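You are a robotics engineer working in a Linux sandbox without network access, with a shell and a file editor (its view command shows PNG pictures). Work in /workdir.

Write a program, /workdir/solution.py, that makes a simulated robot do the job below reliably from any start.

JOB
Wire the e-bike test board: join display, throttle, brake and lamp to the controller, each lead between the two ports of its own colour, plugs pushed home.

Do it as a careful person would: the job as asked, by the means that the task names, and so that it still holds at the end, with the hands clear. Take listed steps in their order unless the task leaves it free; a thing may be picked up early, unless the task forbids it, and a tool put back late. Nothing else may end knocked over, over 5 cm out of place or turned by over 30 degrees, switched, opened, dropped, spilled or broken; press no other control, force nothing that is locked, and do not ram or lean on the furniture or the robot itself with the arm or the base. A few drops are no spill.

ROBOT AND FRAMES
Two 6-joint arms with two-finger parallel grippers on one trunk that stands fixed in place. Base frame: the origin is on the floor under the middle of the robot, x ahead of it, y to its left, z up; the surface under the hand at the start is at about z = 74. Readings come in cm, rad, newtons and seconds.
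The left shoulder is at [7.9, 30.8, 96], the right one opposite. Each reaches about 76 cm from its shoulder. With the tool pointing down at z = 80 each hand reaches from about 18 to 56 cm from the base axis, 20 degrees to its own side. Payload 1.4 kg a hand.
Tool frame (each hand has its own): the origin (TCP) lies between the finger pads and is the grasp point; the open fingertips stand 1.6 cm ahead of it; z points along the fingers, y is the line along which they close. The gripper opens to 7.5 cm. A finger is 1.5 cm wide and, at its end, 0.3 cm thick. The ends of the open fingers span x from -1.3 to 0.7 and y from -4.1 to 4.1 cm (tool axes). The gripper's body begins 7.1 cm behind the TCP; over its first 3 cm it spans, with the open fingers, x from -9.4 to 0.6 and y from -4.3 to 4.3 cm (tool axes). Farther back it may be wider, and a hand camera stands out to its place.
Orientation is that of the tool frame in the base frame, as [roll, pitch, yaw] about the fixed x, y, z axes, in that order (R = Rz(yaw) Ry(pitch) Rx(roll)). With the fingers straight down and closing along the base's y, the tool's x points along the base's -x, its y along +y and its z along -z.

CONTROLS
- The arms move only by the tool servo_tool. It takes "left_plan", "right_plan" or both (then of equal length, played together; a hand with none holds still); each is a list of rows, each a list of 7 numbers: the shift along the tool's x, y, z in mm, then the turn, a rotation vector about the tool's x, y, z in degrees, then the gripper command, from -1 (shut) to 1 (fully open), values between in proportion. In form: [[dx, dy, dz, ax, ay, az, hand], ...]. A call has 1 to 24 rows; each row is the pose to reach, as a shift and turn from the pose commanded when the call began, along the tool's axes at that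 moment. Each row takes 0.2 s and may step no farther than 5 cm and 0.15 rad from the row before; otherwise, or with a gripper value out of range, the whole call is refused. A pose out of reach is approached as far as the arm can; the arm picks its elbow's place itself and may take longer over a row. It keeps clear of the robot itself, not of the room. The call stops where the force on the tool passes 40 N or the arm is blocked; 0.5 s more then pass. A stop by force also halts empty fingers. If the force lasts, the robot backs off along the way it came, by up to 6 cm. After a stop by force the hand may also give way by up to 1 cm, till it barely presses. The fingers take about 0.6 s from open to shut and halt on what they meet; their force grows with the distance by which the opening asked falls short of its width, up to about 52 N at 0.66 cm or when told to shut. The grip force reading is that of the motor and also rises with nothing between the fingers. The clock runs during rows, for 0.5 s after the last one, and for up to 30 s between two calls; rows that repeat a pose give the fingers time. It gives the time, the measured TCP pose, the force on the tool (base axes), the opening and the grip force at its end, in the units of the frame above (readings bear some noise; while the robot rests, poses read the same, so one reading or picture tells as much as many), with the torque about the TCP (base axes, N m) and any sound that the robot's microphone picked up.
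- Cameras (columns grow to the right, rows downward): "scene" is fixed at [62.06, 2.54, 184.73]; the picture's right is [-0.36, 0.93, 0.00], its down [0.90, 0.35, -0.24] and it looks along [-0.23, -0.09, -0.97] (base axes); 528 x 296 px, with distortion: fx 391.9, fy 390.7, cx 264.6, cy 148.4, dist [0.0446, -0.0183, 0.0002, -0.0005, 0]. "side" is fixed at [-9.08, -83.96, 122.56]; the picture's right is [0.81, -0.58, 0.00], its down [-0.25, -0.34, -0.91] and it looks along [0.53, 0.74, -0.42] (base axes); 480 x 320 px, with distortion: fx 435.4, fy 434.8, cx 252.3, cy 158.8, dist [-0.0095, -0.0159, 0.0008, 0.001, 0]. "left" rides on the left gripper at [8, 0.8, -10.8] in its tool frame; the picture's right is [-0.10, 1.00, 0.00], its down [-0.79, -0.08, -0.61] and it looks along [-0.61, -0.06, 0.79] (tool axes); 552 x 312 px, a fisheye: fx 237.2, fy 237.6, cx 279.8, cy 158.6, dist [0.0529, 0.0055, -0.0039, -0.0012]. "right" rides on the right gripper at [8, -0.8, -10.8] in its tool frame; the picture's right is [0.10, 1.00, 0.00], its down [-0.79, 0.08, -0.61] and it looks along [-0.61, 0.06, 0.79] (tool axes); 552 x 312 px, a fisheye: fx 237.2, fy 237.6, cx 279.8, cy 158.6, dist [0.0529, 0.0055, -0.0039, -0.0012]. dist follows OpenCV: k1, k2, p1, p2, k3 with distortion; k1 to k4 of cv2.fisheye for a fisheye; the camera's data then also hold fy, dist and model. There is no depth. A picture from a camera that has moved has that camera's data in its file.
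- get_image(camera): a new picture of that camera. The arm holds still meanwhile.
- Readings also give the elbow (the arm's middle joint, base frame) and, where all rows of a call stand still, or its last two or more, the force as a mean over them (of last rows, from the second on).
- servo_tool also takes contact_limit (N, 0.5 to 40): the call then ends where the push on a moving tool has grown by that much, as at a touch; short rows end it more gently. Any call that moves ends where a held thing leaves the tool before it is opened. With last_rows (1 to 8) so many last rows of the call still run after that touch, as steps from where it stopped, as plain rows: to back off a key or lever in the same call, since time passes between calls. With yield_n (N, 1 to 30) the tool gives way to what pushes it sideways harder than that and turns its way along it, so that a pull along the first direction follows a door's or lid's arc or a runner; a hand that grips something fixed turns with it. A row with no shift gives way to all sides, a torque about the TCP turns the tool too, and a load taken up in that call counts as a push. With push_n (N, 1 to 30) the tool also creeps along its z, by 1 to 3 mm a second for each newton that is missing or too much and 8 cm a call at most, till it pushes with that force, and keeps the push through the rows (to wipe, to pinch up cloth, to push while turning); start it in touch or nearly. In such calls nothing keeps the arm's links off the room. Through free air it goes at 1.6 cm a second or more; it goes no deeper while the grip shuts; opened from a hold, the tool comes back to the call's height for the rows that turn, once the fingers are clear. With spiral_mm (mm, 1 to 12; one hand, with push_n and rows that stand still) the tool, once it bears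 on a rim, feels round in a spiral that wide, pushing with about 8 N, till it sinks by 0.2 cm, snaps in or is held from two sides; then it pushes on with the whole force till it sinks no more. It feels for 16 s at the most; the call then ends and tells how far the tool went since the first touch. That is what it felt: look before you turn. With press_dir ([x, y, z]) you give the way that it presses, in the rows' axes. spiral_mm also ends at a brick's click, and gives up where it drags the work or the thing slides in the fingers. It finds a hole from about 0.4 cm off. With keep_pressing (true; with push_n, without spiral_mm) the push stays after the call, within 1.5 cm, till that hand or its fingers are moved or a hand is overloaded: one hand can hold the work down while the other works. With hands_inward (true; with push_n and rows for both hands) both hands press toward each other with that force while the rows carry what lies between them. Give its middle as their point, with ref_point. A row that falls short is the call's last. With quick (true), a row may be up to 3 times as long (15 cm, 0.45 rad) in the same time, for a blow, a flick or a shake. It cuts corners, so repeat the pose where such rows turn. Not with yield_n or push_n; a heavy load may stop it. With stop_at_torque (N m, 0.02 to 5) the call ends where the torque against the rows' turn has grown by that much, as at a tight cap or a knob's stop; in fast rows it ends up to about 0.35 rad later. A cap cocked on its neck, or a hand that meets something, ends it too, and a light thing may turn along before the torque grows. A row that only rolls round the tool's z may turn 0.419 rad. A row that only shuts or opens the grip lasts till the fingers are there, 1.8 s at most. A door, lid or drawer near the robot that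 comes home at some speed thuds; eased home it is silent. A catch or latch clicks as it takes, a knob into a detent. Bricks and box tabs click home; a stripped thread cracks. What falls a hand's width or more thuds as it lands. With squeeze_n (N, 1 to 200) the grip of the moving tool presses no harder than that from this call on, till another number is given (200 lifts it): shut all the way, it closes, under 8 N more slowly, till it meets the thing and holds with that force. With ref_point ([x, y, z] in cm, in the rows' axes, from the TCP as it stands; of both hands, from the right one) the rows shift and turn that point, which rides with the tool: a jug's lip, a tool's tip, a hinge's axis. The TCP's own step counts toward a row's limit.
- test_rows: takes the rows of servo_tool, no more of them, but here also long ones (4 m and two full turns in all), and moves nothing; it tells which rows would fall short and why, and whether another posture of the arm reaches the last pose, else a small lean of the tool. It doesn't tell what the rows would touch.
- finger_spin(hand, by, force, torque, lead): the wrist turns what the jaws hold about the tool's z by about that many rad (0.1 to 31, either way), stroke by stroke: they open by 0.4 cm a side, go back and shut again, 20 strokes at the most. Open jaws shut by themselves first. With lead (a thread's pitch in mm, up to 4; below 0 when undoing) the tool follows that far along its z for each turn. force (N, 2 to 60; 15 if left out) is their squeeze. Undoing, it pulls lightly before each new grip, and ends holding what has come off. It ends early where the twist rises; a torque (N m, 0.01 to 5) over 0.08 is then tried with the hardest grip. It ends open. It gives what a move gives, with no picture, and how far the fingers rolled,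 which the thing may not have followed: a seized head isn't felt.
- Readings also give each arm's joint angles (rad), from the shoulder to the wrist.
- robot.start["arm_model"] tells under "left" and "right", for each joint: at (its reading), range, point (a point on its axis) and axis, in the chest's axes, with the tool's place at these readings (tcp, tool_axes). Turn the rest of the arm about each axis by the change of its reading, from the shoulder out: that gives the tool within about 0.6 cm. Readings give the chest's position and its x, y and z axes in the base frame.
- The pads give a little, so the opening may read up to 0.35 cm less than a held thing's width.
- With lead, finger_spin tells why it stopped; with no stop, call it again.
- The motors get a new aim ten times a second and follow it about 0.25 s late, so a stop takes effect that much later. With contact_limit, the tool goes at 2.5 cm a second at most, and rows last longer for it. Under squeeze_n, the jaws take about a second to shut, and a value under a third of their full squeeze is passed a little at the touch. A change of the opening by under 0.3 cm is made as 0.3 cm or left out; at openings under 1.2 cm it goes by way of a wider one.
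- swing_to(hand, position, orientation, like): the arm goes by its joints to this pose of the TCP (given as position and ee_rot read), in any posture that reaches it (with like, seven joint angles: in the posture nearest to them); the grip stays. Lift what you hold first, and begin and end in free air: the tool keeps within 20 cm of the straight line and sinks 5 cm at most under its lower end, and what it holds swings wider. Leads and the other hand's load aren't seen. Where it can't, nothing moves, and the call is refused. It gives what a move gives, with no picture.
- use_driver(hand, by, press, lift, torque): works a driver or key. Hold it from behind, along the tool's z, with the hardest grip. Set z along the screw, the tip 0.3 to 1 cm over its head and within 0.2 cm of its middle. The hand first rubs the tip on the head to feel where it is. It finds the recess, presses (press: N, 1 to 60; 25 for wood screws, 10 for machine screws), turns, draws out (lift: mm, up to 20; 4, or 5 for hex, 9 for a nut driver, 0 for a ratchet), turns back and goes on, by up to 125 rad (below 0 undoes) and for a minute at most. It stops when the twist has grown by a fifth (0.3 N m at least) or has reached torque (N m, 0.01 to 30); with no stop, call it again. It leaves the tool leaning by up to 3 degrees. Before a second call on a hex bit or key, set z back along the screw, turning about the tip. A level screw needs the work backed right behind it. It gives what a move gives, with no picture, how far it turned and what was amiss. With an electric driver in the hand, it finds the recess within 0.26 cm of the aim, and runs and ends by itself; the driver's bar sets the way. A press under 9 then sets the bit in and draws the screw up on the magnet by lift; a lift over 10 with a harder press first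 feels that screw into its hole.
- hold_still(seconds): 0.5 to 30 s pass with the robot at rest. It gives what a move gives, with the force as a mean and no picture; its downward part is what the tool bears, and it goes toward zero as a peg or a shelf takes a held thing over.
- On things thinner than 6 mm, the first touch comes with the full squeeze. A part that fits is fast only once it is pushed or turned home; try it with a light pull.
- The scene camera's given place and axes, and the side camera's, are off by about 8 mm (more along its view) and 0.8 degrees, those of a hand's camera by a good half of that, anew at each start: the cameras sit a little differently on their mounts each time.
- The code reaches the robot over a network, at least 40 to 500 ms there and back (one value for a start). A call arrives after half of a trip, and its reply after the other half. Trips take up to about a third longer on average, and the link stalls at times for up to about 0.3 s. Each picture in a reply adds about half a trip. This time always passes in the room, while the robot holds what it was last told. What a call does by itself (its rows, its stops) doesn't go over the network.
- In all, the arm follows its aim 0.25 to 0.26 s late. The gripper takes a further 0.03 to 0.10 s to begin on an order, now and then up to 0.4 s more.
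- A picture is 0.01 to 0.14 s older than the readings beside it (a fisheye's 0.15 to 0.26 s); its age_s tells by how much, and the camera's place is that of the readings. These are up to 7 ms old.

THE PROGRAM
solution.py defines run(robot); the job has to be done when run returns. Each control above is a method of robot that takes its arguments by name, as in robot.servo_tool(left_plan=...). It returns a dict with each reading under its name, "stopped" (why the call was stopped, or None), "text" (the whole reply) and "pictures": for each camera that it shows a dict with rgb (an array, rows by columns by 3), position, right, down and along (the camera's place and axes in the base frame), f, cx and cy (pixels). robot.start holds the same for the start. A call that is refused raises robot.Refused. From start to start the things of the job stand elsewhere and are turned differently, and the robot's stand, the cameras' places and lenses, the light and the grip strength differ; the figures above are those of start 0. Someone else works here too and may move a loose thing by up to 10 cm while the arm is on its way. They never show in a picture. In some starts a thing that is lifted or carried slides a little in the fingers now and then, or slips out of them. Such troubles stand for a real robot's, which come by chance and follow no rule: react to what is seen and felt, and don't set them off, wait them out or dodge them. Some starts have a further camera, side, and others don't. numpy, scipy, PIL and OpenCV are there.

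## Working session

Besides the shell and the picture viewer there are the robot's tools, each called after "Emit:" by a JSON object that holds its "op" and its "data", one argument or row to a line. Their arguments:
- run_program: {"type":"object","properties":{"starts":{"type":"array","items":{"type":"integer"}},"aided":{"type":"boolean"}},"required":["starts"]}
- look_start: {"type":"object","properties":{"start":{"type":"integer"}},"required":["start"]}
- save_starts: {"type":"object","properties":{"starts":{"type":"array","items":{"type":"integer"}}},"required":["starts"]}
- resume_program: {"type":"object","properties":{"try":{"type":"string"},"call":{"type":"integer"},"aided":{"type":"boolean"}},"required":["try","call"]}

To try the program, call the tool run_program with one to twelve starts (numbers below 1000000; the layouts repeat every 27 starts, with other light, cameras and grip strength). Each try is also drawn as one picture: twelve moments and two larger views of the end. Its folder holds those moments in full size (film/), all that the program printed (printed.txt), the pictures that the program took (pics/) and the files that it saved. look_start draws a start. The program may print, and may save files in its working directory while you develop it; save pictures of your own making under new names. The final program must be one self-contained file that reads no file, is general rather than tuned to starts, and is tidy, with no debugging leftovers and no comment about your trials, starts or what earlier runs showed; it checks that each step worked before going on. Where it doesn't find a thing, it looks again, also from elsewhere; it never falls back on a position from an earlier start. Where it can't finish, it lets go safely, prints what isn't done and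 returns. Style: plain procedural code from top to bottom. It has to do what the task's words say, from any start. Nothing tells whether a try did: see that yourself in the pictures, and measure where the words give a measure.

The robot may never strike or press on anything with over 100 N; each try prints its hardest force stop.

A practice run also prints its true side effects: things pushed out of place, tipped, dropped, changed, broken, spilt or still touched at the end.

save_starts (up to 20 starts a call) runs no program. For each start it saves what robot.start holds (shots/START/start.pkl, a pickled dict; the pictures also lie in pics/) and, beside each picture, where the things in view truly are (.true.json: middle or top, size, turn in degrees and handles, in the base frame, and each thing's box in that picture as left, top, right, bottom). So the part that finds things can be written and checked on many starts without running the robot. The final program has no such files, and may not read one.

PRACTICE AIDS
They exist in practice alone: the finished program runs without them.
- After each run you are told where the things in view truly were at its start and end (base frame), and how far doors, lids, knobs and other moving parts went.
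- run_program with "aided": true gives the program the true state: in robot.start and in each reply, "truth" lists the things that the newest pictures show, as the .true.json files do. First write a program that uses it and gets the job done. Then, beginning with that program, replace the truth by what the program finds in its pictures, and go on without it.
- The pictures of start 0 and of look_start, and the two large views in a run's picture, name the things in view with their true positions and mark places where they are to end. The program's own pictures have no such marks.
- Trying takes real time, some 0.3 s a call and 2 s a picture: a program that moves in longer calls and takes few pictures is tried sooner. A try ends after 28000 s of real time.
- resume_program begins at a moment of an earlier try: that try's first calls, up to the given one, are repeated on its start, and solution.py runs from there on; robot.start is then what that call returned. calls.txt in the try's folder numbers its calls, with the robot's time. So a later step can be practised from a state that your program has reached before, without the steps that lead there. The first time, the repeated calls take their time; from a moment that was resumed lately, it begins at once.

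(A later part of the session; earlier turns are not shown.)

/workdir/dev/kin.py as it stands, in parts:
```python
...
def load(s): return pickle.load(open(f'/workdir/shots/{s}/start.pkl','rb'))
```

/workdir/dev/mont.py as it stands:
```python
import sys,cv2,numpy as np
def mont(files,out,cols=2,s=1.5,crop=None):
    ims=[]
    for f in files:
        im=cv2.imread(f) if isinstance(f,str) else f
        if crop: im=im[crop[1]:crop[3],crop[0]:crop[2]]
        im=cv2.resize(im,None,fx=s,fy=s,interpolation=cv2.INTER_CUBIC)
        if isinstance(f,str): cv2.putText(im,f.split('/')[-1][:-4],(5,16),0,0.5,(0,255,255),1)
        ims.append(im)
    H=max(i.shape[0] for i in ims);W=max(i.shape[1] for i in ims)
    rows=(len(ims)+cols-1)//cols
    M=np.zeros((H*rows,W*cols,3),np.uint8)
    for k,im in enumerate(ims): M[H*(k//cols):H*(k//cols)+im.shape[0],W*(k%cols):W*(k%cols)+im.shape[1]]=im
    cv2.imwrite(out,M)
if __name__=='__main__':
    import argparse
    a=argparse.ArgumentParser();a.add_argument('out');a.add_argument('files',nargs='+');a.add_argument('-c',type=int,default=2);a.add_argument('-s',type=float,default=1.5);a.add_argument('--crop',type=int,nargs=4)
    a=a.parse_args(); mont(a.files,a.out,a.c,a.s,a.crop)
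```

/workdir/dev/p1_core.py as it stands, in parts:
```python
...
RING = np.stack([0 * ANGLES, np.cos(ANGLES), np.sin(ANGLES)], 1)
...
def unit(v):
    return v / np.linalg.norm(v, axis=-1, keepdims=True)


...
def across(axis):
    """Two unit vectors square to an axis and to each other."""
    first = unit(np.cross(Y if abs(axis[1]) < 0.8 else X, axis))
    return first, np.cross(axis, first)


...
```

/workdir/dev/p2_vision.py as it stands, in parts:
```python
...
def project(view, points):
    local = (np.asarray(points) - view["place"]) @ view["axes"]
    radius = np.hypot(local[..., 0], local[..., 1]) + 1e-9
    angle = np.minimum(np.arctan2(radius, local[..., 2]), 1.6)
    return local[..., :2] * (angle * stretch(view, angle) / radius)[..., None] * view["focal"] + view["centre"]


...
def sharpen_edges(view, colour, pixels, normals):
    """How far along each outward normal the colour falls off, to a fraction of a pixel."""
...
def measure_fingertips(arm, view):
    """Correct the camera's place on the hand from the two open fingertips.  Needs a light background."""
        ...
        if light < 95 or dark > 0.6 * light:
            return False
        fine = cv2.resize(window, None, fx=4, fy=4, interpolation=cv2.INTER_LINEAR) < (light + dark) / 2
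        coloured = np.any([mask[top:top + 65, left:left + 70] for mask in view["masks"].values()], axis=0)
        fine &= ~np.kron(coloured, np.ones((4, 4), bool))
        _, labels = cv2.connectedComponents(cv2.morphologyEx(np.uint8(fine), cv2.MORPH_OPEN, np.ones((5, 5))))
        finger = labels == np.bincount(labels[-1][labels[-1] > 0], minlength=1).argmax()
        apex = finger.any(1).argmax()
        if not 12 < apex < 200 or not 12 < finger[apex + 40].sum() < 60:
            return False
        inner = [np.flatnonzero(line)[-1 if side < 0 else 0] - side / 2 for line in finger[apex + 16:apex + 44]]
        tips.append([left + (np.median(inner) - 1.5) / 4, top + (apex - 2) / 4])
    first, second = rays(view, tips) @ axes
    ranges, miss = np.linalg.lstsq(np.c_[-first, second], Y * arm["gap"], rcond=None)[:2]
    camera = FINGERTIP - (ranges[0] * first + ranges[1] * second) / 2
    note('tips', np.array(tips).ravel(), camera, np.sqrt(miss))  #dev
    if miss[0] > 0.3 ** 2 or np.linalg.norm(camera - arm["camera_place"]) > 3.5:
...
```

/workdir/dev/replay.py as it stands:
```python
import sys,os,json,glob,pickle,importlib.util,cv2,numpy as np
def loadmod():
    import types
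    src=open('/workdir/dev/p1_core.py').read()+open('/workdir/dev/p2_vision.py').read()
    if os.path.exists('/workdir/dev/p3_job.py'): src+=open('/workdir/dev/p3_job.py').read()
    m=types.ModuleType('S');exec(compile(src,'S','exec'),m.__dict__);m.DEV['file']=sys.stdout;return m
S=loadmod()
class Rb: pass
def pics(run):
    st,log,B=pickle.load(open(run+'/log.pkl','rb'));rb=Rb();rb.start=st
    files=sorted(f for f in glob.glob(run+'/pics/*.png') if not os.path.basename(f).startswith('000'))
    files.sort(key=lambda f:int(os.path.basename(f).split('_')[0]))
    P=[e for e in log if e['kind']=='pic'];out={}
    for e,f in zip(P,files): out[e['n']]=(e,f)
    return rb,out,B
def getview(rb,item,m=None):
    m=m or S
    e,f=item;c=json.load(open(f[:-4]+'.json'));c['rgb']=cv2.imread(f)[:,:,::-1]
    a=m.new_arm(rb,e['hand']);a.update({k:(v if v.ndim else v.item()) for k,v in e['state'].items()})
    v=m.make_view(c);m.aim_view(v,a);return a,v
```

View /workdir/v/a.png

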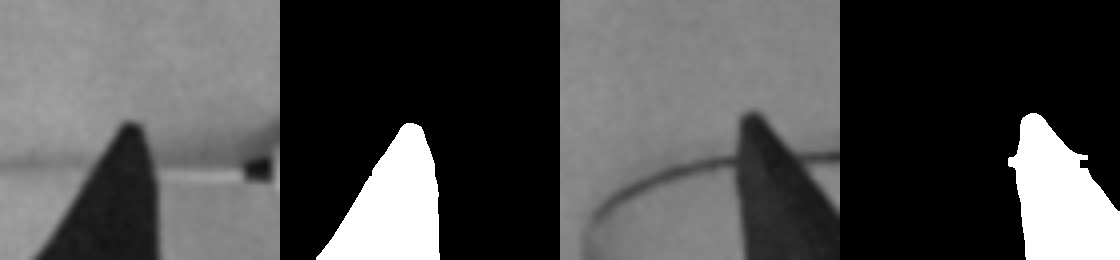

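```bash
cd /workdir/dev; cat tips2.py; python3 - <<'E'
import cv2,numpy as np
im=cv2.imread('/workdir/runs/005_start12/pics/005_left.png')
a=im[120:200,185:385]
a=np.clip((a/255.)**0.55*300,0,255).astype('uint8')
cv2.imwrite('/workdir/v/a.png',cv2.resize(a,None,fx=7,fy=7,interpolation=cv2.INTER_CUBIC))
E
```

```text
from vis import *
np.set_printoptions(precision=2,suppress=True,linewidth=200)
Rc={h:np.array([[s*.098,.995,0],[-.79,s*.08,-.61],[-.609,s*.06,.791]]).T for h,s in (('left',-1),('right',1))}
for h,sg in (('left',1),('right',-1)):
  res=[]
  for s in range(27):
    c=mk(load(s)['pictures'][h]);V=c['rgb'].max(2).astype(np.float32);pts=[]
    for side in (-1,1):
        x0,y0=proj(c,[0,side*3.75,1.6],Rc[h],np.array([8,sg*.76,-10.78])).astype(int)
        W=V[y0-22:y0+34,x0-25:x0+25];bg=np.median(W[:8]);fg=np.percentile(W[-10:],25)
        if bg<90: break
        m=W<(bg+fg)/2;n,lab=cv2.connectedComponents(m.astype(np.uint8));l=np.bincount(lab[-1][lab[-1]>0]).argmax();m=lab==l
        ya=np.nonzero(m.any(1))[0][0]
        if ya<3 or ya>40: break
        xs=[np.nonzero(m[y])[0][-1 if side<0 else 0]-side*.5 for y in range(ya+4,ya+10)]
        pts.append((np.mean(xs)+x0-25,ya-.5+y0-22))
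    if len(pts)<2: continue
    D=rays(c,pts,Rc[h]);A=np.c_[-D[0],D[1]];t=np.linalg.lstsq(A,[0,7.49,0],rcond=None)[0]
    res.append(np.r_[(t[0]*D[0]+t[1]*D[1])/2+[8,sg*.76,-10.78],np.linalg.norm(A@t-[0,7.49,0])])
  res=np.array(res);res=res[res[:,3]<.4];print(h,len(res),np.median(res,0),res.std(0))
```

View /workdir/v/a.png

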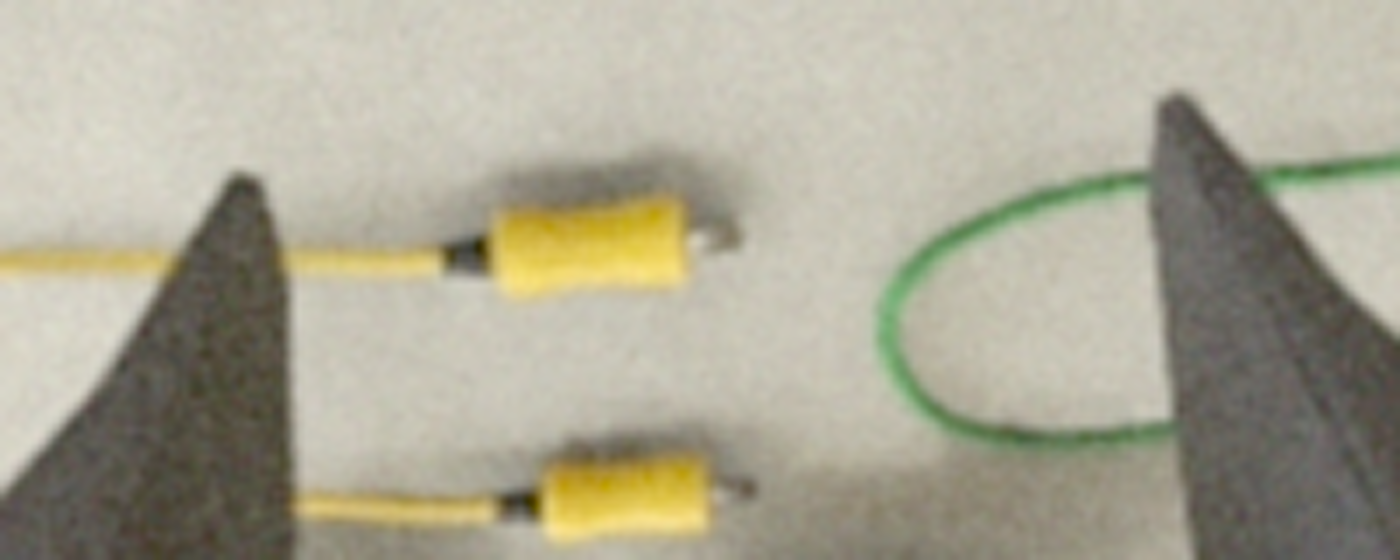

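```bash
cd /workdir/dev; sed -i 's/not 12 < finger\[apex + 40\].sum() < 60/not 25 < finger[apex + 40].sum() < 90/' p2_vision.py; python3 - <<'E'
from replay import *
rb,P,B=pics('/workdir/runs/005_start12');a,v=getview(rb,P[4]);print(a['camera_place']);print(S.measure_fingertips(a,v))
E
cat p1_core.py p2_vision.py p3_exp.py > ../solution.py
```

```text
[  8.05   0.73 -10.76]
[0 0] tips [224.25 144.25 349.25 132.75] [  7.53   0.35 -10.07] [0.09]
True
```

Emit:
{"op": "run_program", "data": {
  "starts": [12],
  "aided": true
}}

```text
start 12: the program ran to its end; ended at 100 s after 82 calls; force stops 0; side effects: none; picture: runs/006_start12/film.png
truly, at the start (base frame, cm): green lead middle [40.0, 30.2, 75.5]; green plug middle [43.4, 40.6, 75.9], turned -1.0 degrees; green plug middle [36.9, 40.6, 75.9], turned -1.0 degrees; yellow lead middle [39.7, 7.7, 75.5]; yellow plug middle [43.1, 18.1, 75.9], turned -1.0 degrees; yellow plug middle [36.6, 18.2, 75.9], turned -1.0 degrees; red lead middle [39.5, -8.3, 75.5]; red plug middle [42.7, -18.7, 75.9], turned 179.0 degrees; red plug middle [36.2, -18.6, 75.9], turned 179.0 degrees; blue lead middle [39.3, -30.7, 75.5]; blue plug middle [42.4, -41.2, 75.9], turned 179.0 degrees; blue plug middle [35.9, -41.1, 75.9], turned 179.0 degrees; e-bike test board middle [38.9, -0.2, 81.9], turned -91.0 degrees; carton leaflet middle [68.9, 23.0, 87.3], turned -90.0 degrees; derailleur leaflet middle [68.9, -23.0, 87.3], turned -90.0 degrees
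truly, at the end (base frame, cm): green lead middle [37.4, 22.3, 76.2]; green plug middle [40.0, 11.4, 76.4], turned -131.0 degrees; green plug middle [34.7, 39.5, 75.9], turned -180.0 degrees; yellow lead middle [39.7, 7.7, 75.5]; yellow plug middle [43.1, 18.1, 75.9], turned -1.0 degrees; yellow plug middle [36.5, 18.2, 75.9], turned -3.0 degrees; red lead middle [39.5, -8.3, 75.5]; red plug middle [42.7, -18.7, 75.9], turned 179.0 degrees; red plug middle [36.2, -18.6, 75.9], turned 179.0 degrees; blue lead middle [39.3, -30.7, 75.5]; blue plug middle [42.4, -41.2, 75.9], turned 179.0 degrees; blue plug middle [35.9, -41.1, 75.9], turned 179.0 degrees; e-bike test board middle [38.9, -0.2, 81.9], turned -91.0 degrees; derailleur leaflet middle [68.9, -23.0, 87.3], turned -90.0 degrees; carton leaflet middle [68.9, 23.0, 87.3], turned -90.0 degrees
```

```bash
cd /workdir; grep -v cand runs/006_start12/notes.txt | cut -c1-260; ls runs/006_start12/pics | grep png | tr '\n' ' '
```

```text
[0 0] [38.9  -0.25 75.2 ]
[4 9] tips [224.12 144.25 349.25 132.75] [  7.52   0.35 -10.06] [0.09]
[4 9] True
[6 12] board 11 8 [38.31 -0.68 75.26 -0.04] 0.4611655620371664
[6 12] True
[6 12] locate 8 shift [-0.05 -0.03 -0.11] [ 0.07 -0.41  0.05] res 0.18
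[8 14] locate 7 shift [ 0.04 -0.32 -0.19] [-0.19  0.04 -0.14] res 0.19
[10 18] locate 8 shift [-0.23 -0.08  0.01] [-0.27 -0.11  0.07] res 0.23
[10 18]   fit [  4.13 -18.24   0.78] -96.0 -0.00 16
[10 18]   fit [ 4.2  18.29  0.64] 89.8 -0.00 54
[10 18]   fit [-2.36 18.36  0.62] 90.6 0.00 62
[10 18]   fit [ 4.23 41.11  0.65] 90.0 0.02 56
[10 18]   fit [-2.31 41.14  0.58] 90.5 0.01 65
[12 21] tips [214.75 123.5  342.75 135.25] [  6.87  -0.67 -10.08] [0.05]
[12 21] True
[14 24] board 9 7 [38.68  0.43 75.3   0.01] 0.151329528050951
[14 24] True
[14 24] locate 8 shift [ 0.07 -0.04 -0.01] [0.09 0.03 0.07] res 0.12
[16 27] locate 7 shift [ 0.04  0.28 -0.16] [ 0.21 -0.06  0.34] res 0.14
[18 30] locate 7 shift [-0.11  0.2   0.17] [ 0.44 -0.22 -0.18] res 0.17
[18 30]   fit [ -2.41 -18.37   0.73] -88.8 -0.03 63
[18 30]   fit [  4.14 -18.38   0.73] -90.9 0.02 56
[18 30]   fit [ 4.14 18.61  0.73] 90.7 0.01 24
[18 30]   fit [-2.43 18.44  0.74] 90.4 0.00 21
[18 30]   fit [ -2.31 -41.15   0.64] -88.9 -0.02 59
[18 30]   fit [  4.26 -41.19   0.61] -88.7 -0.01 53
[19 30] locate 8 shift [ 0.02  0.02 -0.  ] [-0.03 -0.23  0.03] res 0.21
[19 30]   fit [ 4.19 41.09  0.67] 91.3 0.01 57
[19 30]   fit [-2.35 41.12  0.59] 90.7 0.01 67
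[21 37] locate 0 shift [0. 0. 0.] [0. 0. 0.] 
[21 37]   fit [ 3.52 41.27  0.66] 89.6 0.03 94
[21 37]   fit [-3.04 41.47  0.6 ] 87.6 0.04 84
[21 37]   fit [ 9.1  36.67  1.23] -107.9 -0.20 49
[21 37] TRUE [ 4.02 40.9   0.7 ]-1.0/90 [-2.48 40.83  0.7 ]-1.0/90
[23 40] locate 0 shift [0. 0. 0.] [0. 0. 0.] 
[23 40]   fit [-3.11 41.5   0.6 ] 88.3 0.04 86
[23 40]   fit [ 3.42 41.34  0.6 ] 91.0 0.02 68
[23 40] TRUE [ 4.02 40.9   0.7 ]-1.0/90 [-2.48 40.83  0.7 ]-1.0/90
[25 42] at grasp [ 0.04 -0.08  0.92] tip z 0.08784276001160496
[26 44] gap 1.36 52.1
[27 44] locate 0 shift [0. 0. 0.] [0. 0. 0.] 
[27 44] held [ 0.22 -0.03  0.68] [-0.79  0.02  0.62] 59 plug [ 3.37 41.05  0.68] [-0.04  1.   -0.  ] tip [ 3.28 43.55  0.66] TRUE [ 3.92 40.9   0.8 ]1.0/90 [-2.48 40.83  0.7 ]-1.0/90
[30 52] locate 6 shift [0.09 0.11 0.  ] [0.16 0.05 0.17] res 0.20
[30 52] held [ 0.5  -0.02  0.24] [-0.78  0.    0.62] 52 plug [ 2.54 11.4   5.49] [ 1.   -0.02 -0.01] tip [ 5.04 11.36  5.47] TRUE [ 3.37 11.29  5.3 ]-91.0/90 [-4.18 40.41  0.7 ]175.0/90
[34 60] locate 6 shift [-0.04 -0.1  -0.06] [ 0.1   0.05 -0.07] res 0.19
[34 60] held [ 0.36 -0.05  0.42] [-0.78  0.    0.62] 54 plug [ 4.2  11.4   2.97] [ 1.    0.01 -0.  ] tip [ 6.7  11.43  2.97] TRUE [ 4.77 11.31  2.8 ]-90.0/90 [-4.58 40.3   0.7 ]178.0/90
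[36 61] locate 6 shift [-0.   -0.19  0.09] [-0.04  0.1  -0.24] res 0.20
[36 61] held [ 0.39 -0.06  0.39] [-0.78 -0.    0.62] 52 plug [ 4.71 11.29  2.97] [ 1.   -0.01 -0.01] tip [ 7.21 11.26  2.95] TRUE [ 5.27 11.22  2.8 ]-91.0/90 [-4.58 40.3   0.7 ]178.0/90
[38 63] locate 6 shift [-0.01  0.01  0.03] [-0.04  0.01  0.15] res 0.18
[38 63] held [ 0.39 -0.05  0.4 ] [-0.78 -0.    0.62] 53 plug [ 4.73 11.27  2.97] [ 1.   -0.01 -0.01] tip [ 7.23 11.25  2.95] TRUE [ 5.37 11.22  2.8 ]-91.0/90 [-4.58 40.3   0.7 ]178.0/90
[40 64] locate 6 shift [ 0.01 -0.01  0.01] [-0.02  0.04 -0.  ] res 0.19
[40 64] held [ 0.4  -0.05  0.39] [-0.78  0.01  0.62] 51 plug [ 4.74 11.28  2.98] [ 1.   -0.   -0.01] tip [ 7.24 11.27  2.95] TRUE [ 5.37 11.22  2.8 ]-91.0/90 [-4.58 40.3   0.7 ]178.0/90
[42 66] push 0 0 tip [-1.31  0.14 -0.05] [ 1.   -0.   -0.01] [-4.5, 2.6, 0.9] [-0.05, -0.08, 0.11] []
[43 66] locate 6 shift [ 0.02 -0.01  0.01] [-0.02 -0.03  0.02] res 0.20
[43 66] held [ 0.39 -0.06  0.37] [-0.78 -0.01  0.62] 52 plug [ 4.75 11.27  3.  ] [ 1.   -0.02 -0.01] tip [ 7.24 11.23  2.99] TRUE [ 5.37 11.22  2.8 ]-91.0/90 [-4.58 40.3   0.7 ]178.0/90
[45 68] push 0.3 0 tip [-1.26  0.12 -0.01] [ 1.   -0.   -0.01] [-4.5, 2.3, 0.9] [-0.04, -0.05, 0.1] []
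[46 68] locate 6 shift [-0.01  0.01 -0.02] [0.03 0.04 0.01] res 0.19
[46 68] held [ 0.42 -0.04  0.34] [-0.78  0.01  0.62] 51 plug [ 4.72 11.29  3.02] [ 1.    0.   -0.01] tip [ 7.22 11.29  3.  ] TRUE [ 5.37 11.22  2.8 ]-91.0/90 [-4.58 40.3   0.7 ]178.0/90
[48 70] push 0.6 0 tip [-1.27  0.14 -0.03] [ 1.   -0.   -0.01] [-3.6, 1.5, 1.2] [-0.01, -0.07, 0.08] []
[49 70] locate 6 shift [0.02 0.   0.01] [-0.01 -0.02  0.  ] res 0.21
[49 70] held [ 0.41 -0.04  0.36] [-0.78  0.01  0.62] 51 plug [ 4.77 11.29  3.01] [ 1.   -0.   -0.01] tip [ 7.27 11.29  2.99] TRUE [ 5.37 11.22  2.8 ]-91.0/90 [-4.58 40.3   0.7 ]178.0/90
[51 72] push 1 0 tip [-1.16  0.14  0.03] [ 1.   -0.   -0.01] [-4.2, 2.7, 1.5] [-0.06, -0.11, 0.09] []
[52 72] locate 6 shift [-0.06 -0.01 -0.05] [ 0.07  0.03 -0.04] res 0.19
[52 72] held [ 0.42 -0.06  0.36] [-0.78 -0.01  0.62] 51 plug [ 4.79 11.27  3.01] [ 1.   -0.02 -0.01] tip [ 7.29 11.23  2.99] TRUE [ 5.47 11.22  2.8 ]-91.0/90 [-4.58 40.3   0.7 ]178.0/90
[54 74] push 1 5 tip [-0.89  0.3   0.17] [ 1.  0. -0.] [-4.3, 2.1, -0.1] [-0.08, -0.06, 0.03] []
[55 74] locate 6 shift [ 0.   -0.09  0.02] [-0.12  0.03 -0.12] res 0.22
[55 74] held [ 0.38 -0.06  0.42] [-0.78 -0.    0.62] 48 plug [ 5.2  11.32  3.19] [ 1.   -0.01 -0.  ] tip [ 7.69 11.3   3.18] TRUE [ 5.77 11.22  3.  ]-90.0/90 [-4.58 40.3   0.7 ]178.0/90
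[57 76] push 1 10 tip [-0.89  0.2   0.19] [ 1.  0. -0.] [-3.9, 2.4, 0.2] [-0.05, -0.03, 0.05] []
[58 76] locate 6 shift [ 0.03 -0.01  0.01] [-0.02 -0.02  0.03] res 0.24
[58 76] held [ 0.41 -0.07  0.35] [-0.78 -0.01  0.62] 47 plug [ 5.15 11.31  3.23] [ 1.   -0.01 -0.  ] tip [ 7.65 11.27  3.22] TRUE [ 5.77 11.22  3.  ]-90.0/90 [-4.58 40.3   0.7 ]178.0/90
[60 78] push 1 15 tip [-0.79  0.16  0.26] [1. 0. 0.] [-3.1, 1.5, 0.6] [-0.05, -0.08, 0.02] []
[61 78] locate 6 shift [-0.04  0.03 -0.05] [ 0.06  0.01 -0.  ] res 0.22
[61 78] held [ 0.38 -0.06  0.4 ] [-0.78 -0.01  0.62] 49 plug [ 5.24 11.31  3.22] [ 1.   -0.01  0.  ] tip [ 7.74 11.28  3.22] TRUE [ 5.87 11.22  3.  ]-90.0/91 [-4.58 40.3   0.7 ]178.0/90
[63 80] push 1 20 tip [-0.82  0.2   0.22] [1. 0. 0.] [-4.9, 1.2, 0.3] [-0.06, -0.01, 0.03] []
[64 80] locate 5 shift [ 0.02 -0.    0.01] [-0.02  0.    0.01] res 0.22
[64 80] held [ 0.39 -0.06  0.38] [-0.78 -0.01  0.62] 48 plug [ 5.24 11.31  3.24] [ 1.   -0.01  0.  ] tip [ 7.74 11.28  3.24] TRUE [ 5.87 11.22  3.  ]-90.0/91 [-4.58 40.3   0.7 ]178.0/90
[66 81] push 1 25 tip [-0.76  0.18  0.2 ] [1. 0. 0.] [-4.2, 1.1, -0.1] [-0.06, -0.05, 0.02] []
[67 81] locate 5 shift [-0.01  0.02  0.03] [ 0.   -0.02  0.01] res 0.21
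[67 81] held [ 0.4  -0.04  0.36] [-0.78  0.    0.62] 49 plug [ 5.26 11.33  3.25] [ 1. -0.  0.] tip [ 7.76 11.33  3.25] TRUE [ 5.87 11.22  3.  ]-90.0/91 [-4.58 40.3   0.7 ]178.0/90
[69 83] push 1 30 tip [-0.75  0.24  0.23] [1. 0. 0.] [-4.0, 1.3, 0.1] [-0.06, -0.03, 0.0] []
[70 83] locate 5 shift [-0.   -0.03  0.01] [-0.01 -0.03 -0.05] res 0.19
[70 83] held [ 0.38 -0.05  0.43] [-0.78  0.01  0.62] 47 plug [ 5.33 11.33  3.23] [1. 0. 0.] tip [ 7.83 11.34  3.24] TRUE [ 5.87 11.22  3.1 ]-90.0/91 [-4.58 40.3   0.7 ]178.0/90
[72 85] push 1 0 tip [-1.21 -0.13  0.06] [ 1.   -0.01 -0.01] [0.2, 1.1, 1.6] [-0.04, -0.09, 0.09] []
[73 85] locate 6 shift [0.14 0.29 0.01] [0.12 0.04 0.47] res 0.26
[73 85] held [ 0.43 -0.03  0.33] [-0.78  0.01  0.62] 51 plug [ 4.91 11.34  3.14] [ 1.    0.   -0.01] tip [ 7.41 11.35  3.11] TRUE [ 5.57 11.22  2.9 ]-91.0/90 [-4.58 40.3   0.7 ]178.0/90
[79 91] TRUE [ 0.96 11.67  1.2 ]-131.0/70 [-4.67 39.7   0.7 ]-180.0/90
[82 99] locate 8 shift [-0.07  0.08 -0.02] [-0.06 -0.    0.22] res 0.22
[82 99]   fit [-4.53 40.03  0.57] 90.8 0.00 60
[82 99]   fit [ 1.91 11.48  0.74] 12.5 0.01 20
[82 99] TRUE [ 0.96 11.67  1.2 ]-131.0/70 [-4.67 39.7   0.7 ]-180.0/90
000_left.png 000_right.png 000_scene.png 000_side.png 005_left.png 008_left.png 010_left.png 013_left.png 015_right.png 018_right.png 020_right.png 023_right.png 024_left.png 027_left.png 029_left.png 032_left.png 034_left.png 038_left.png 041_right.png 043_left.png 045_left.png 048_left.png 050_left.png 051_right.png 053_left.png 054_right.png 057_left.png 058_right.png 060_left.png 061_right.png 063_left.png 064_right.png 067_left.png 068_right.png 070_left.png 071_right.png 073_left.png 074_right.png 077_left.png 078_right.png 080_left.png 081_right.png 083_left.png 084_right.png 087_left.png 088_right.png 093_left.png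 094_right.png 098_left.png 
```

View /workdir/runs/006_start12/film.png

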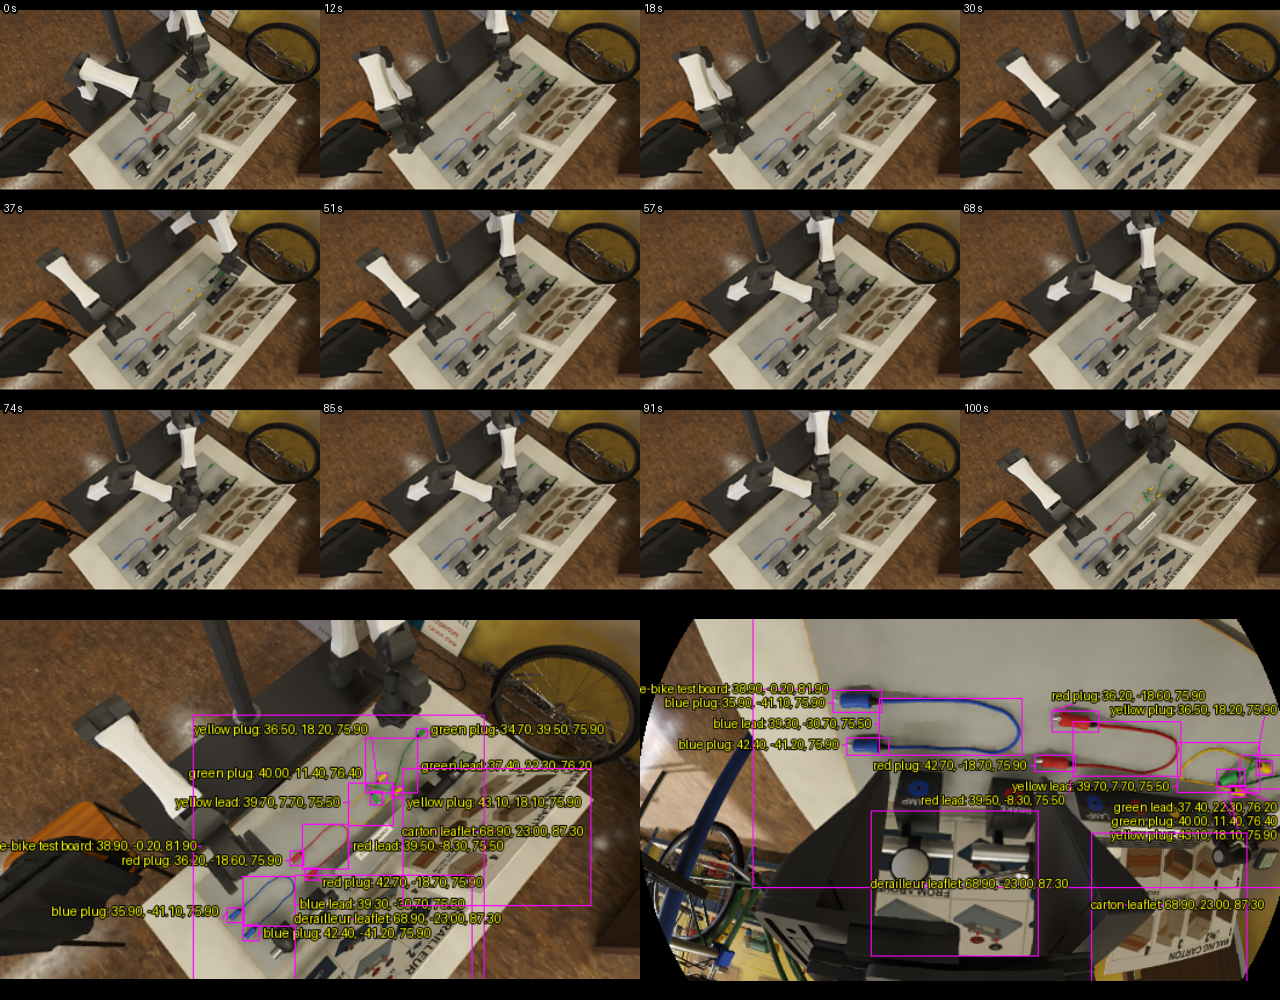

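```bash
cd /workdir; P=runs/006_start12/pics; python3 dev/mont.py v/a.png $P/027_left.png $P/029_left.png $P/032_left.png $P/034_left.png $P/038_left.png $P/083_left.png $P/041_right.png $P/084_right.png -c 2 -s 1.4; python3 - <<'E'
import pickle
st,log,B=pickle.load(open('/workdir/runs/006_start12/log.pkl','rb'))
for e in log:
    if e['n'] in (35,69): print(e['r']['text'])
E
```

```text
time_s: 61.3
left_position: [43.98, 10.69, 79.45]
left_ee_rot: [-3.13, 0.674, 3.109]
left_force: [-5.1, 1.7, 0.8]
left_torque: [-0.05, -0.09, 0.07]
left_finger_gap: 1.36
left_finger_force: 52.1
left_joint angles: [0.546, 0.49, 0.0, 2.117, -0.079, 1.871, 0.414]
left_elbow: [18.3, 22.51, 119.3]
left hand out of reach, approached as far as the arm can: row 2 (row 2: the arm would meet the other arm; short by 0.7 cm and 0.0 rad)
right_position: [42.88, 1.24, 82.28]
right_ee_rot: [-3.091, 0.433, -1.805]
right_force: [-3.1, -3.1, 0.4]
right_torque: [-0.07, 0.02, 0.0]
right_finger_gap: 7.49
right_finger_force: 0.0
right_joint angles: [0.679, 0.721, 0.0, 1.487, 0.553, 1.354, -0.604]
right_elbow: [21.1, -17.81, 115.8]
left joints allow a turn about the tool's z of: [0.0, -1.571]
chest position: [-0.0, 0.02, 95.99]
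chest axes: [[1.0, 0.0, 0.0], [0.0, 1.0, 0.0], [0.0, 0.0, 1.0]]
time_s: 83.2
left_position: [44.59, 10.74, 79.76]
left_ee_rot: [-3.124, 0.682, 3.117]
left_force: [-4.0, 1.3, 0.1]
left_torque: [-0.06, -0.03, 0.0]
left_finger_gap: 1.36
left_finger_force: 51.9
left_joint angles: [0.538, 0.494, 0.0, 2.101, -0.077, 1.871, 0.41]
left_elbow: [18.5, 22.59, 119.3]
left hand out of reach, approached as far as the arm can: row 1 (row 1: the arm would meet the other arm; short by 2.3 cm and 0.07 rad)
right_position: [42.8, 1.4, 82.21]
right_ee_rot: [-3.091, 0.433, -1.803]
right_force: [-1.8, -1.6, 1.4]
right_torque: [-0.04, 0.06, 0.0]
right_finger_gap: 7.49
right_finger_force: 0.0
right_joint angles: [0.682, 0.724, 0.0, 1.485, 0.552, 1.354, -0.604]
right_elbow: [21.11, -17.69, 115.8]
left joints allow a turn about the tool's z of: [0.0, -1.571]
chest position: [-0.0, 0.02, 95.99]
chest axes: [[1.0, 0.0, 0.0], [0.0, 1.0, 0.0], [0.0, 0.0, 1.0]]
```

View /workdir/v/a.png

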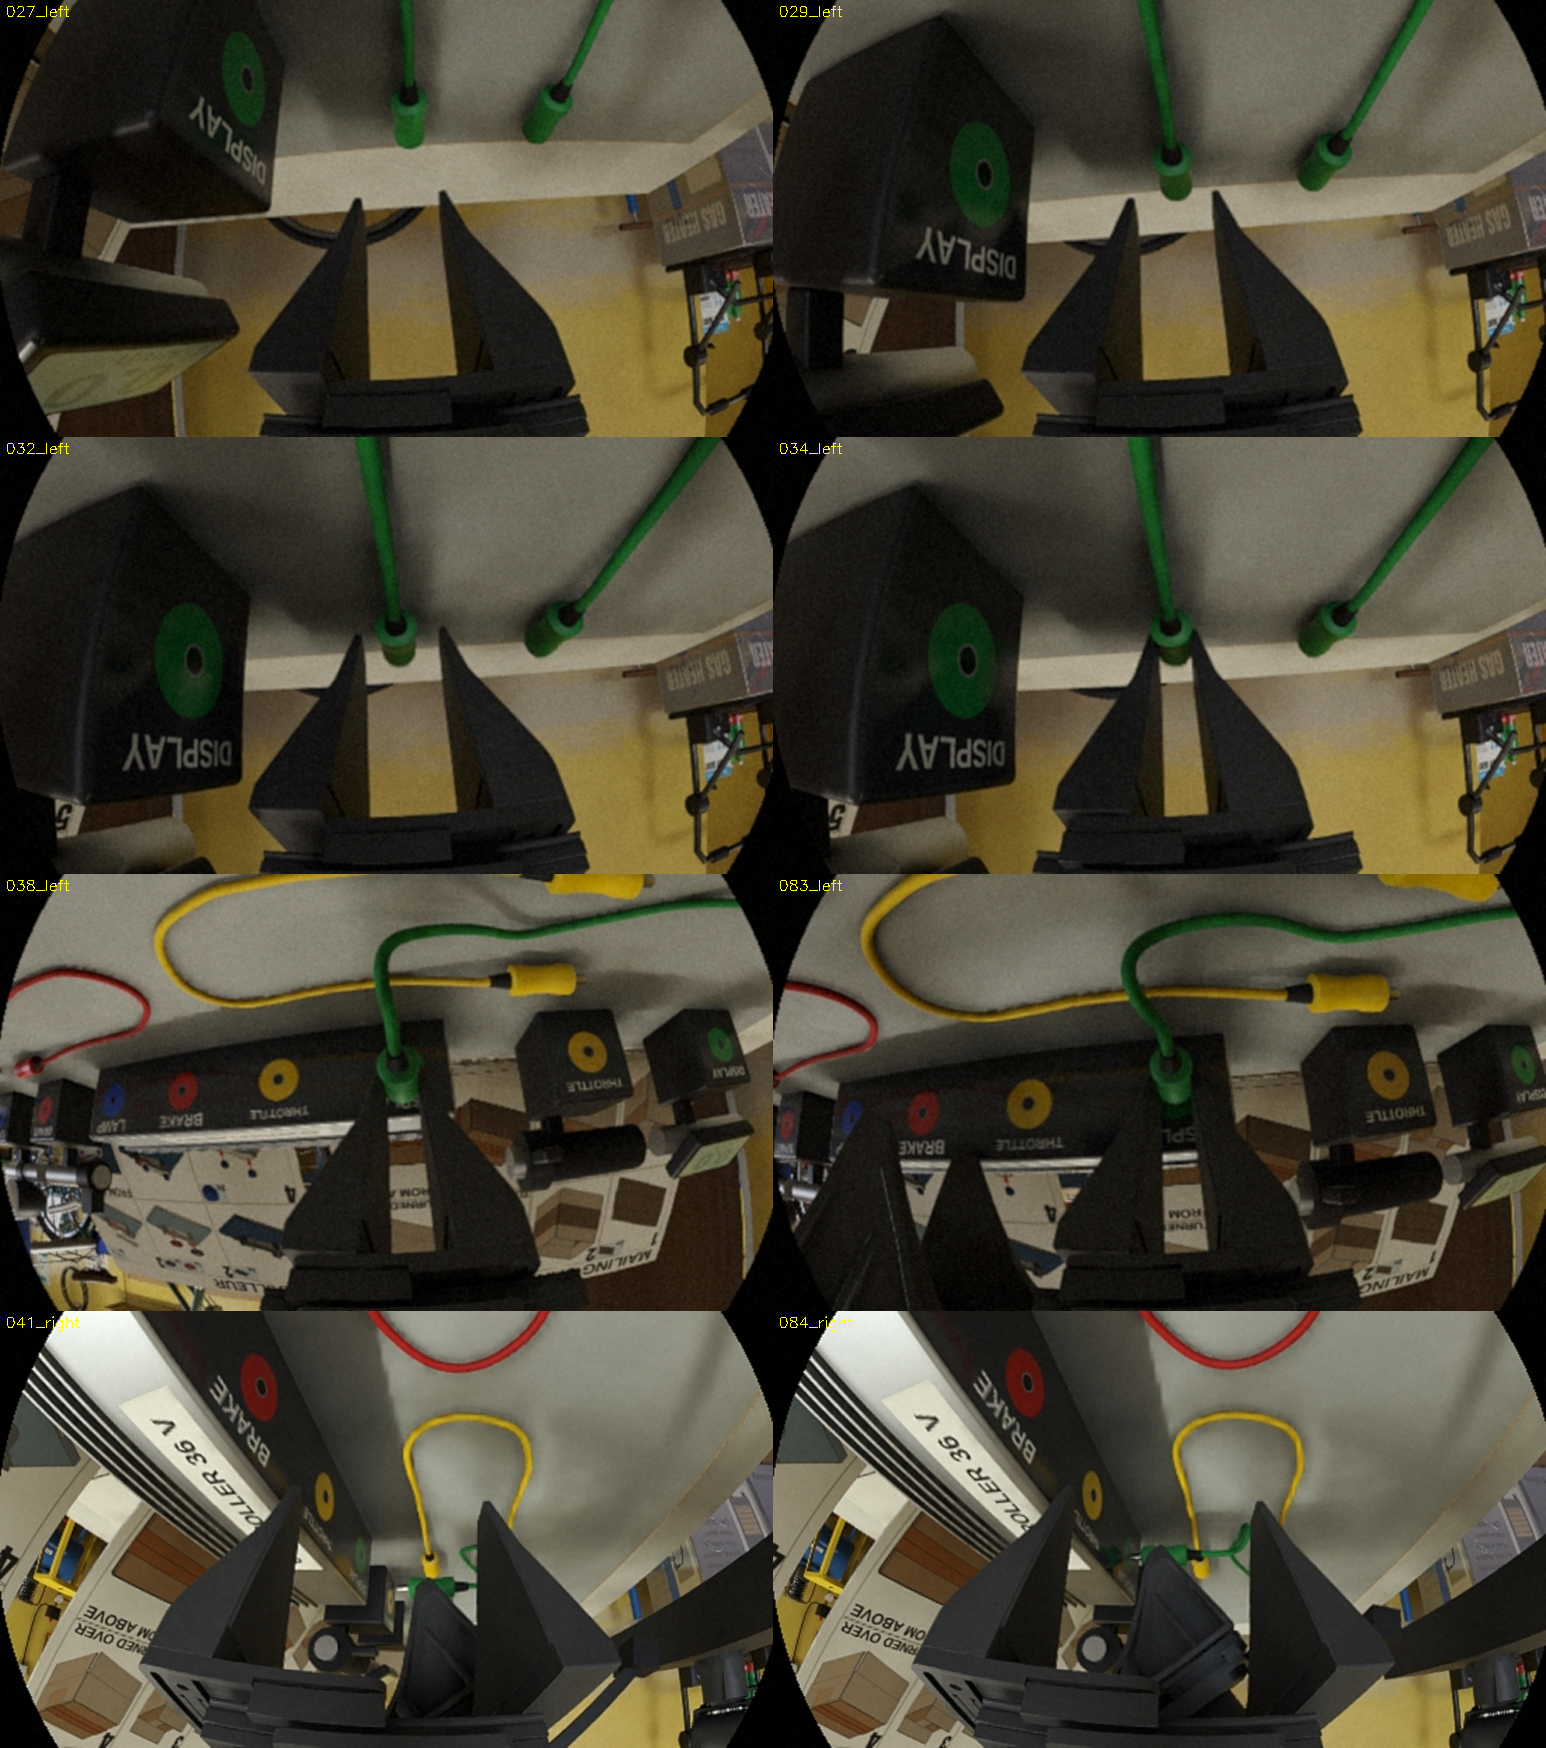

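```bash
cd /workdir; python3 - <<'E'
import cv2,numpy as np
o=[]
for n in ('041','084'):
    im=cv2.imread('/workdir/runs/006_start12/pics/%s_right.png'%n)
    a=im[140:312,230:400][::-1,::-1]
    a=np.clip((a/255.)**0.5*300,0,255).astype('uint8')
    o.append(cv2.resize(a,None,fx=4.5,fy=4.5,interpolation=cv2.INTER_CUBIC))
p=[]
for n in ('032','034','083'):
    im=cv2.imread('/workdir/runs/006_start12/pics/%s_left.png'%n)
    a=im[105:190,245:330]
    a=np.clip((a/255.)**0.6*300,0,255).astype('uint8')
    p.append(cv2.resize(a,None,fx=6,fy=6,interpolation=cv2.INTER_CUBIC))
cv2.imwrite('/workdir/v/a.png',np.vstack([np.hstack(o),np.hstack(p)]))
E
```

```text
(no output)
```

View /workdir/v/a.png

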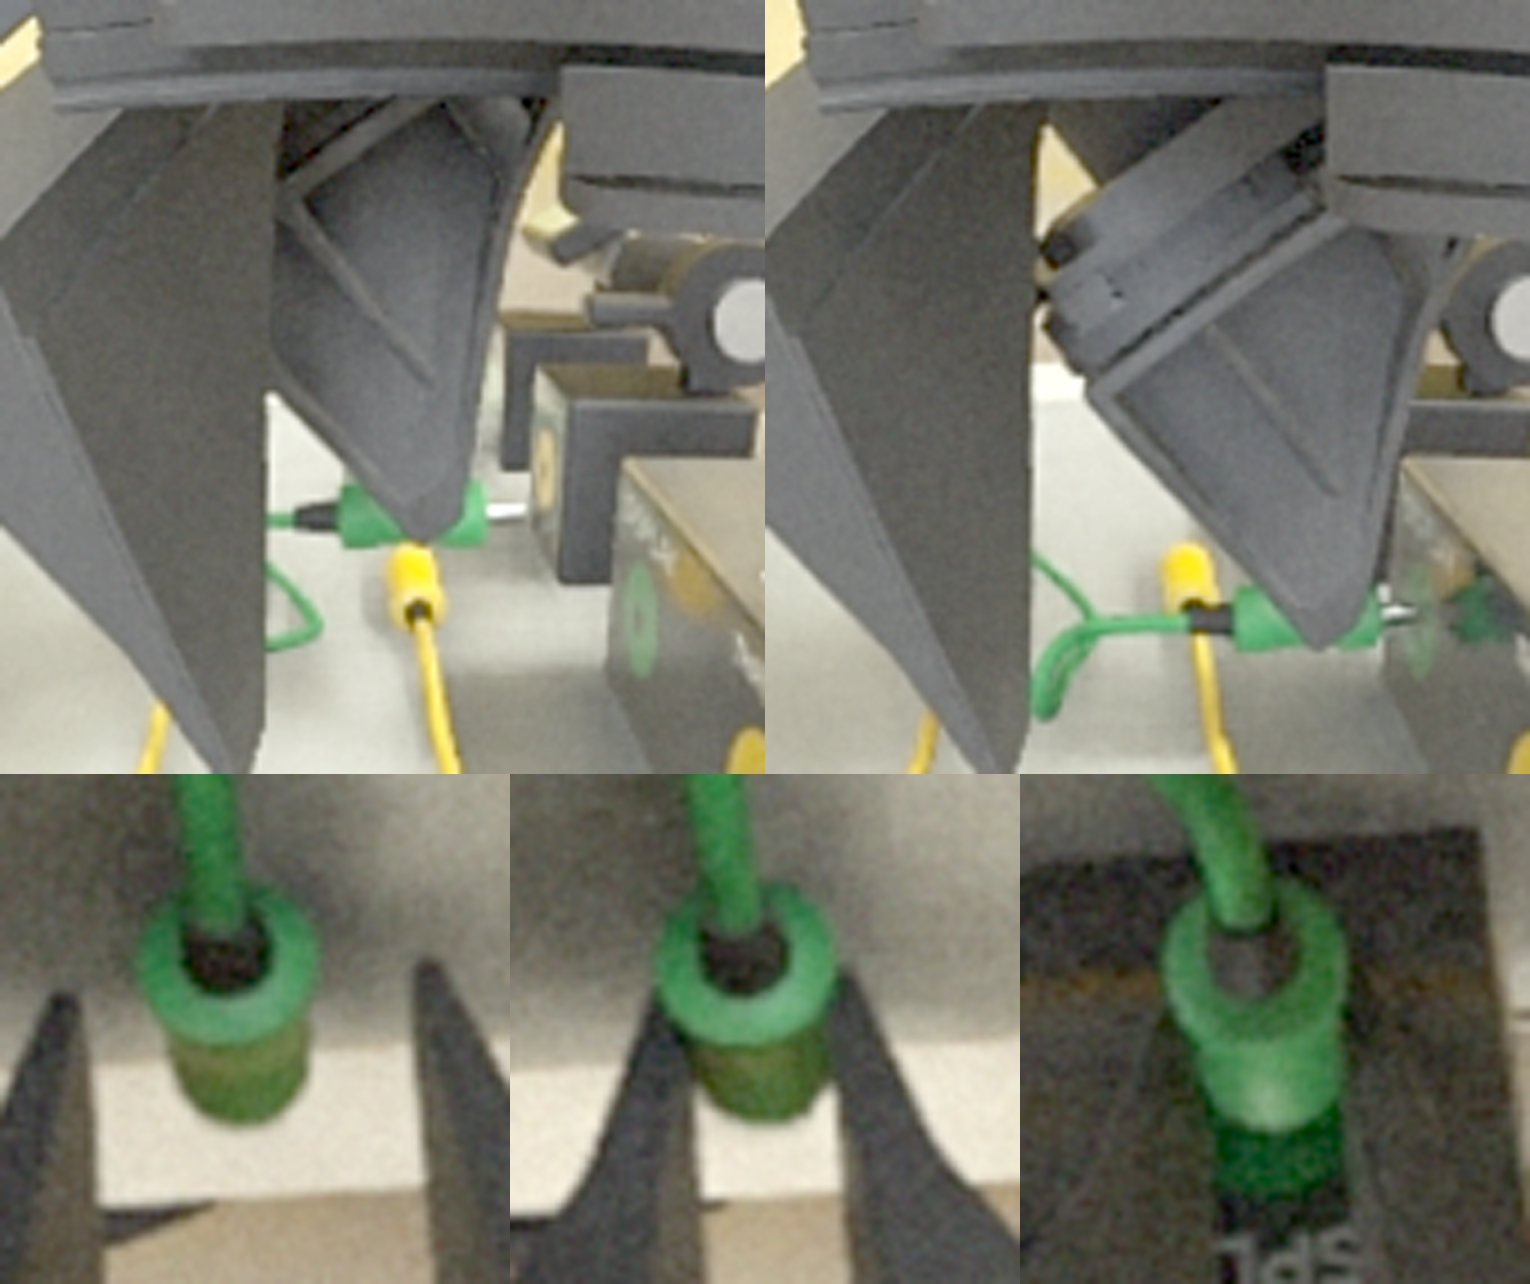

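```bash
cd /workdir/dev; cat > /tmp/t.py <<'E'
import sys; sys.path.insert(0,'/workdir/dev')
from replay import *
rb,P,B=pics('/workdir/runs/006_start12')
ims=[]
for n in (25,27,30,36):
    a,v=getview(rb,P[n]);p,Rh=v['hand']
    mask=v['masks']['green']
    im=cv2.resize(np.clip((v['rgb'][105:190,245:330,::-1]/255)**.6*280,0,255).astype('uint8'),None,fx=9,fy=9,interpolation=cv2.INTER_NEAREST)
    outl=cv2.findContours(np.uint8(mask),cv2.RETR_LIST,cv2.CHAIN_APPROX_NONE)[0]
    px=np.vstack([o[:,0] for o in outl]);px=px[np.linalg.norm(px-[287,145],axis=1)<35]
    down,right=np.gradient(cv2.GaussianBlur(np.float32(mask),(0,0),1.3))
    nn=-np.stack([right[px[:,1],px[:,0]],down[px[:,1],px[:,0]]],1);nn=S.unit(nn)
    q=px+(0.5+S.sharpen_edges(v,'green',px+.5*nn,nn))[:,None]*nn
    for u in q: cv2.circle(im,tuple(np.int32((u-[245,105]+.5)*9)),2,(0,0,255),-1)
    for h,col in (((0.02,-.05,.93),(255,255,0)),((.39,-.05,.39),(255,0,255))):
        c=p+Rh@h;ax=Rh@S.unit(np.array([-.79,0,.62]))
        f,s=S.across(ax)
        for st in(-1.5,1.5):
            u=S.project(v,c+ax*st+.75*(np.outer(S.RING[:,1],f)+np.outer(S.RING[:,2],s)))
            cv2.polylines(im,[np.int32((u-[245,105]+.5)*9)],True,col,1)
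    ims.append(im)
cv2.imwrite('/workdir/v/a.png',np.vstack([np.hstack(ims[:2]),np.hstack(ims[2:])]))
E
python3 /tmp/t.py
```

```text
(no output)
```

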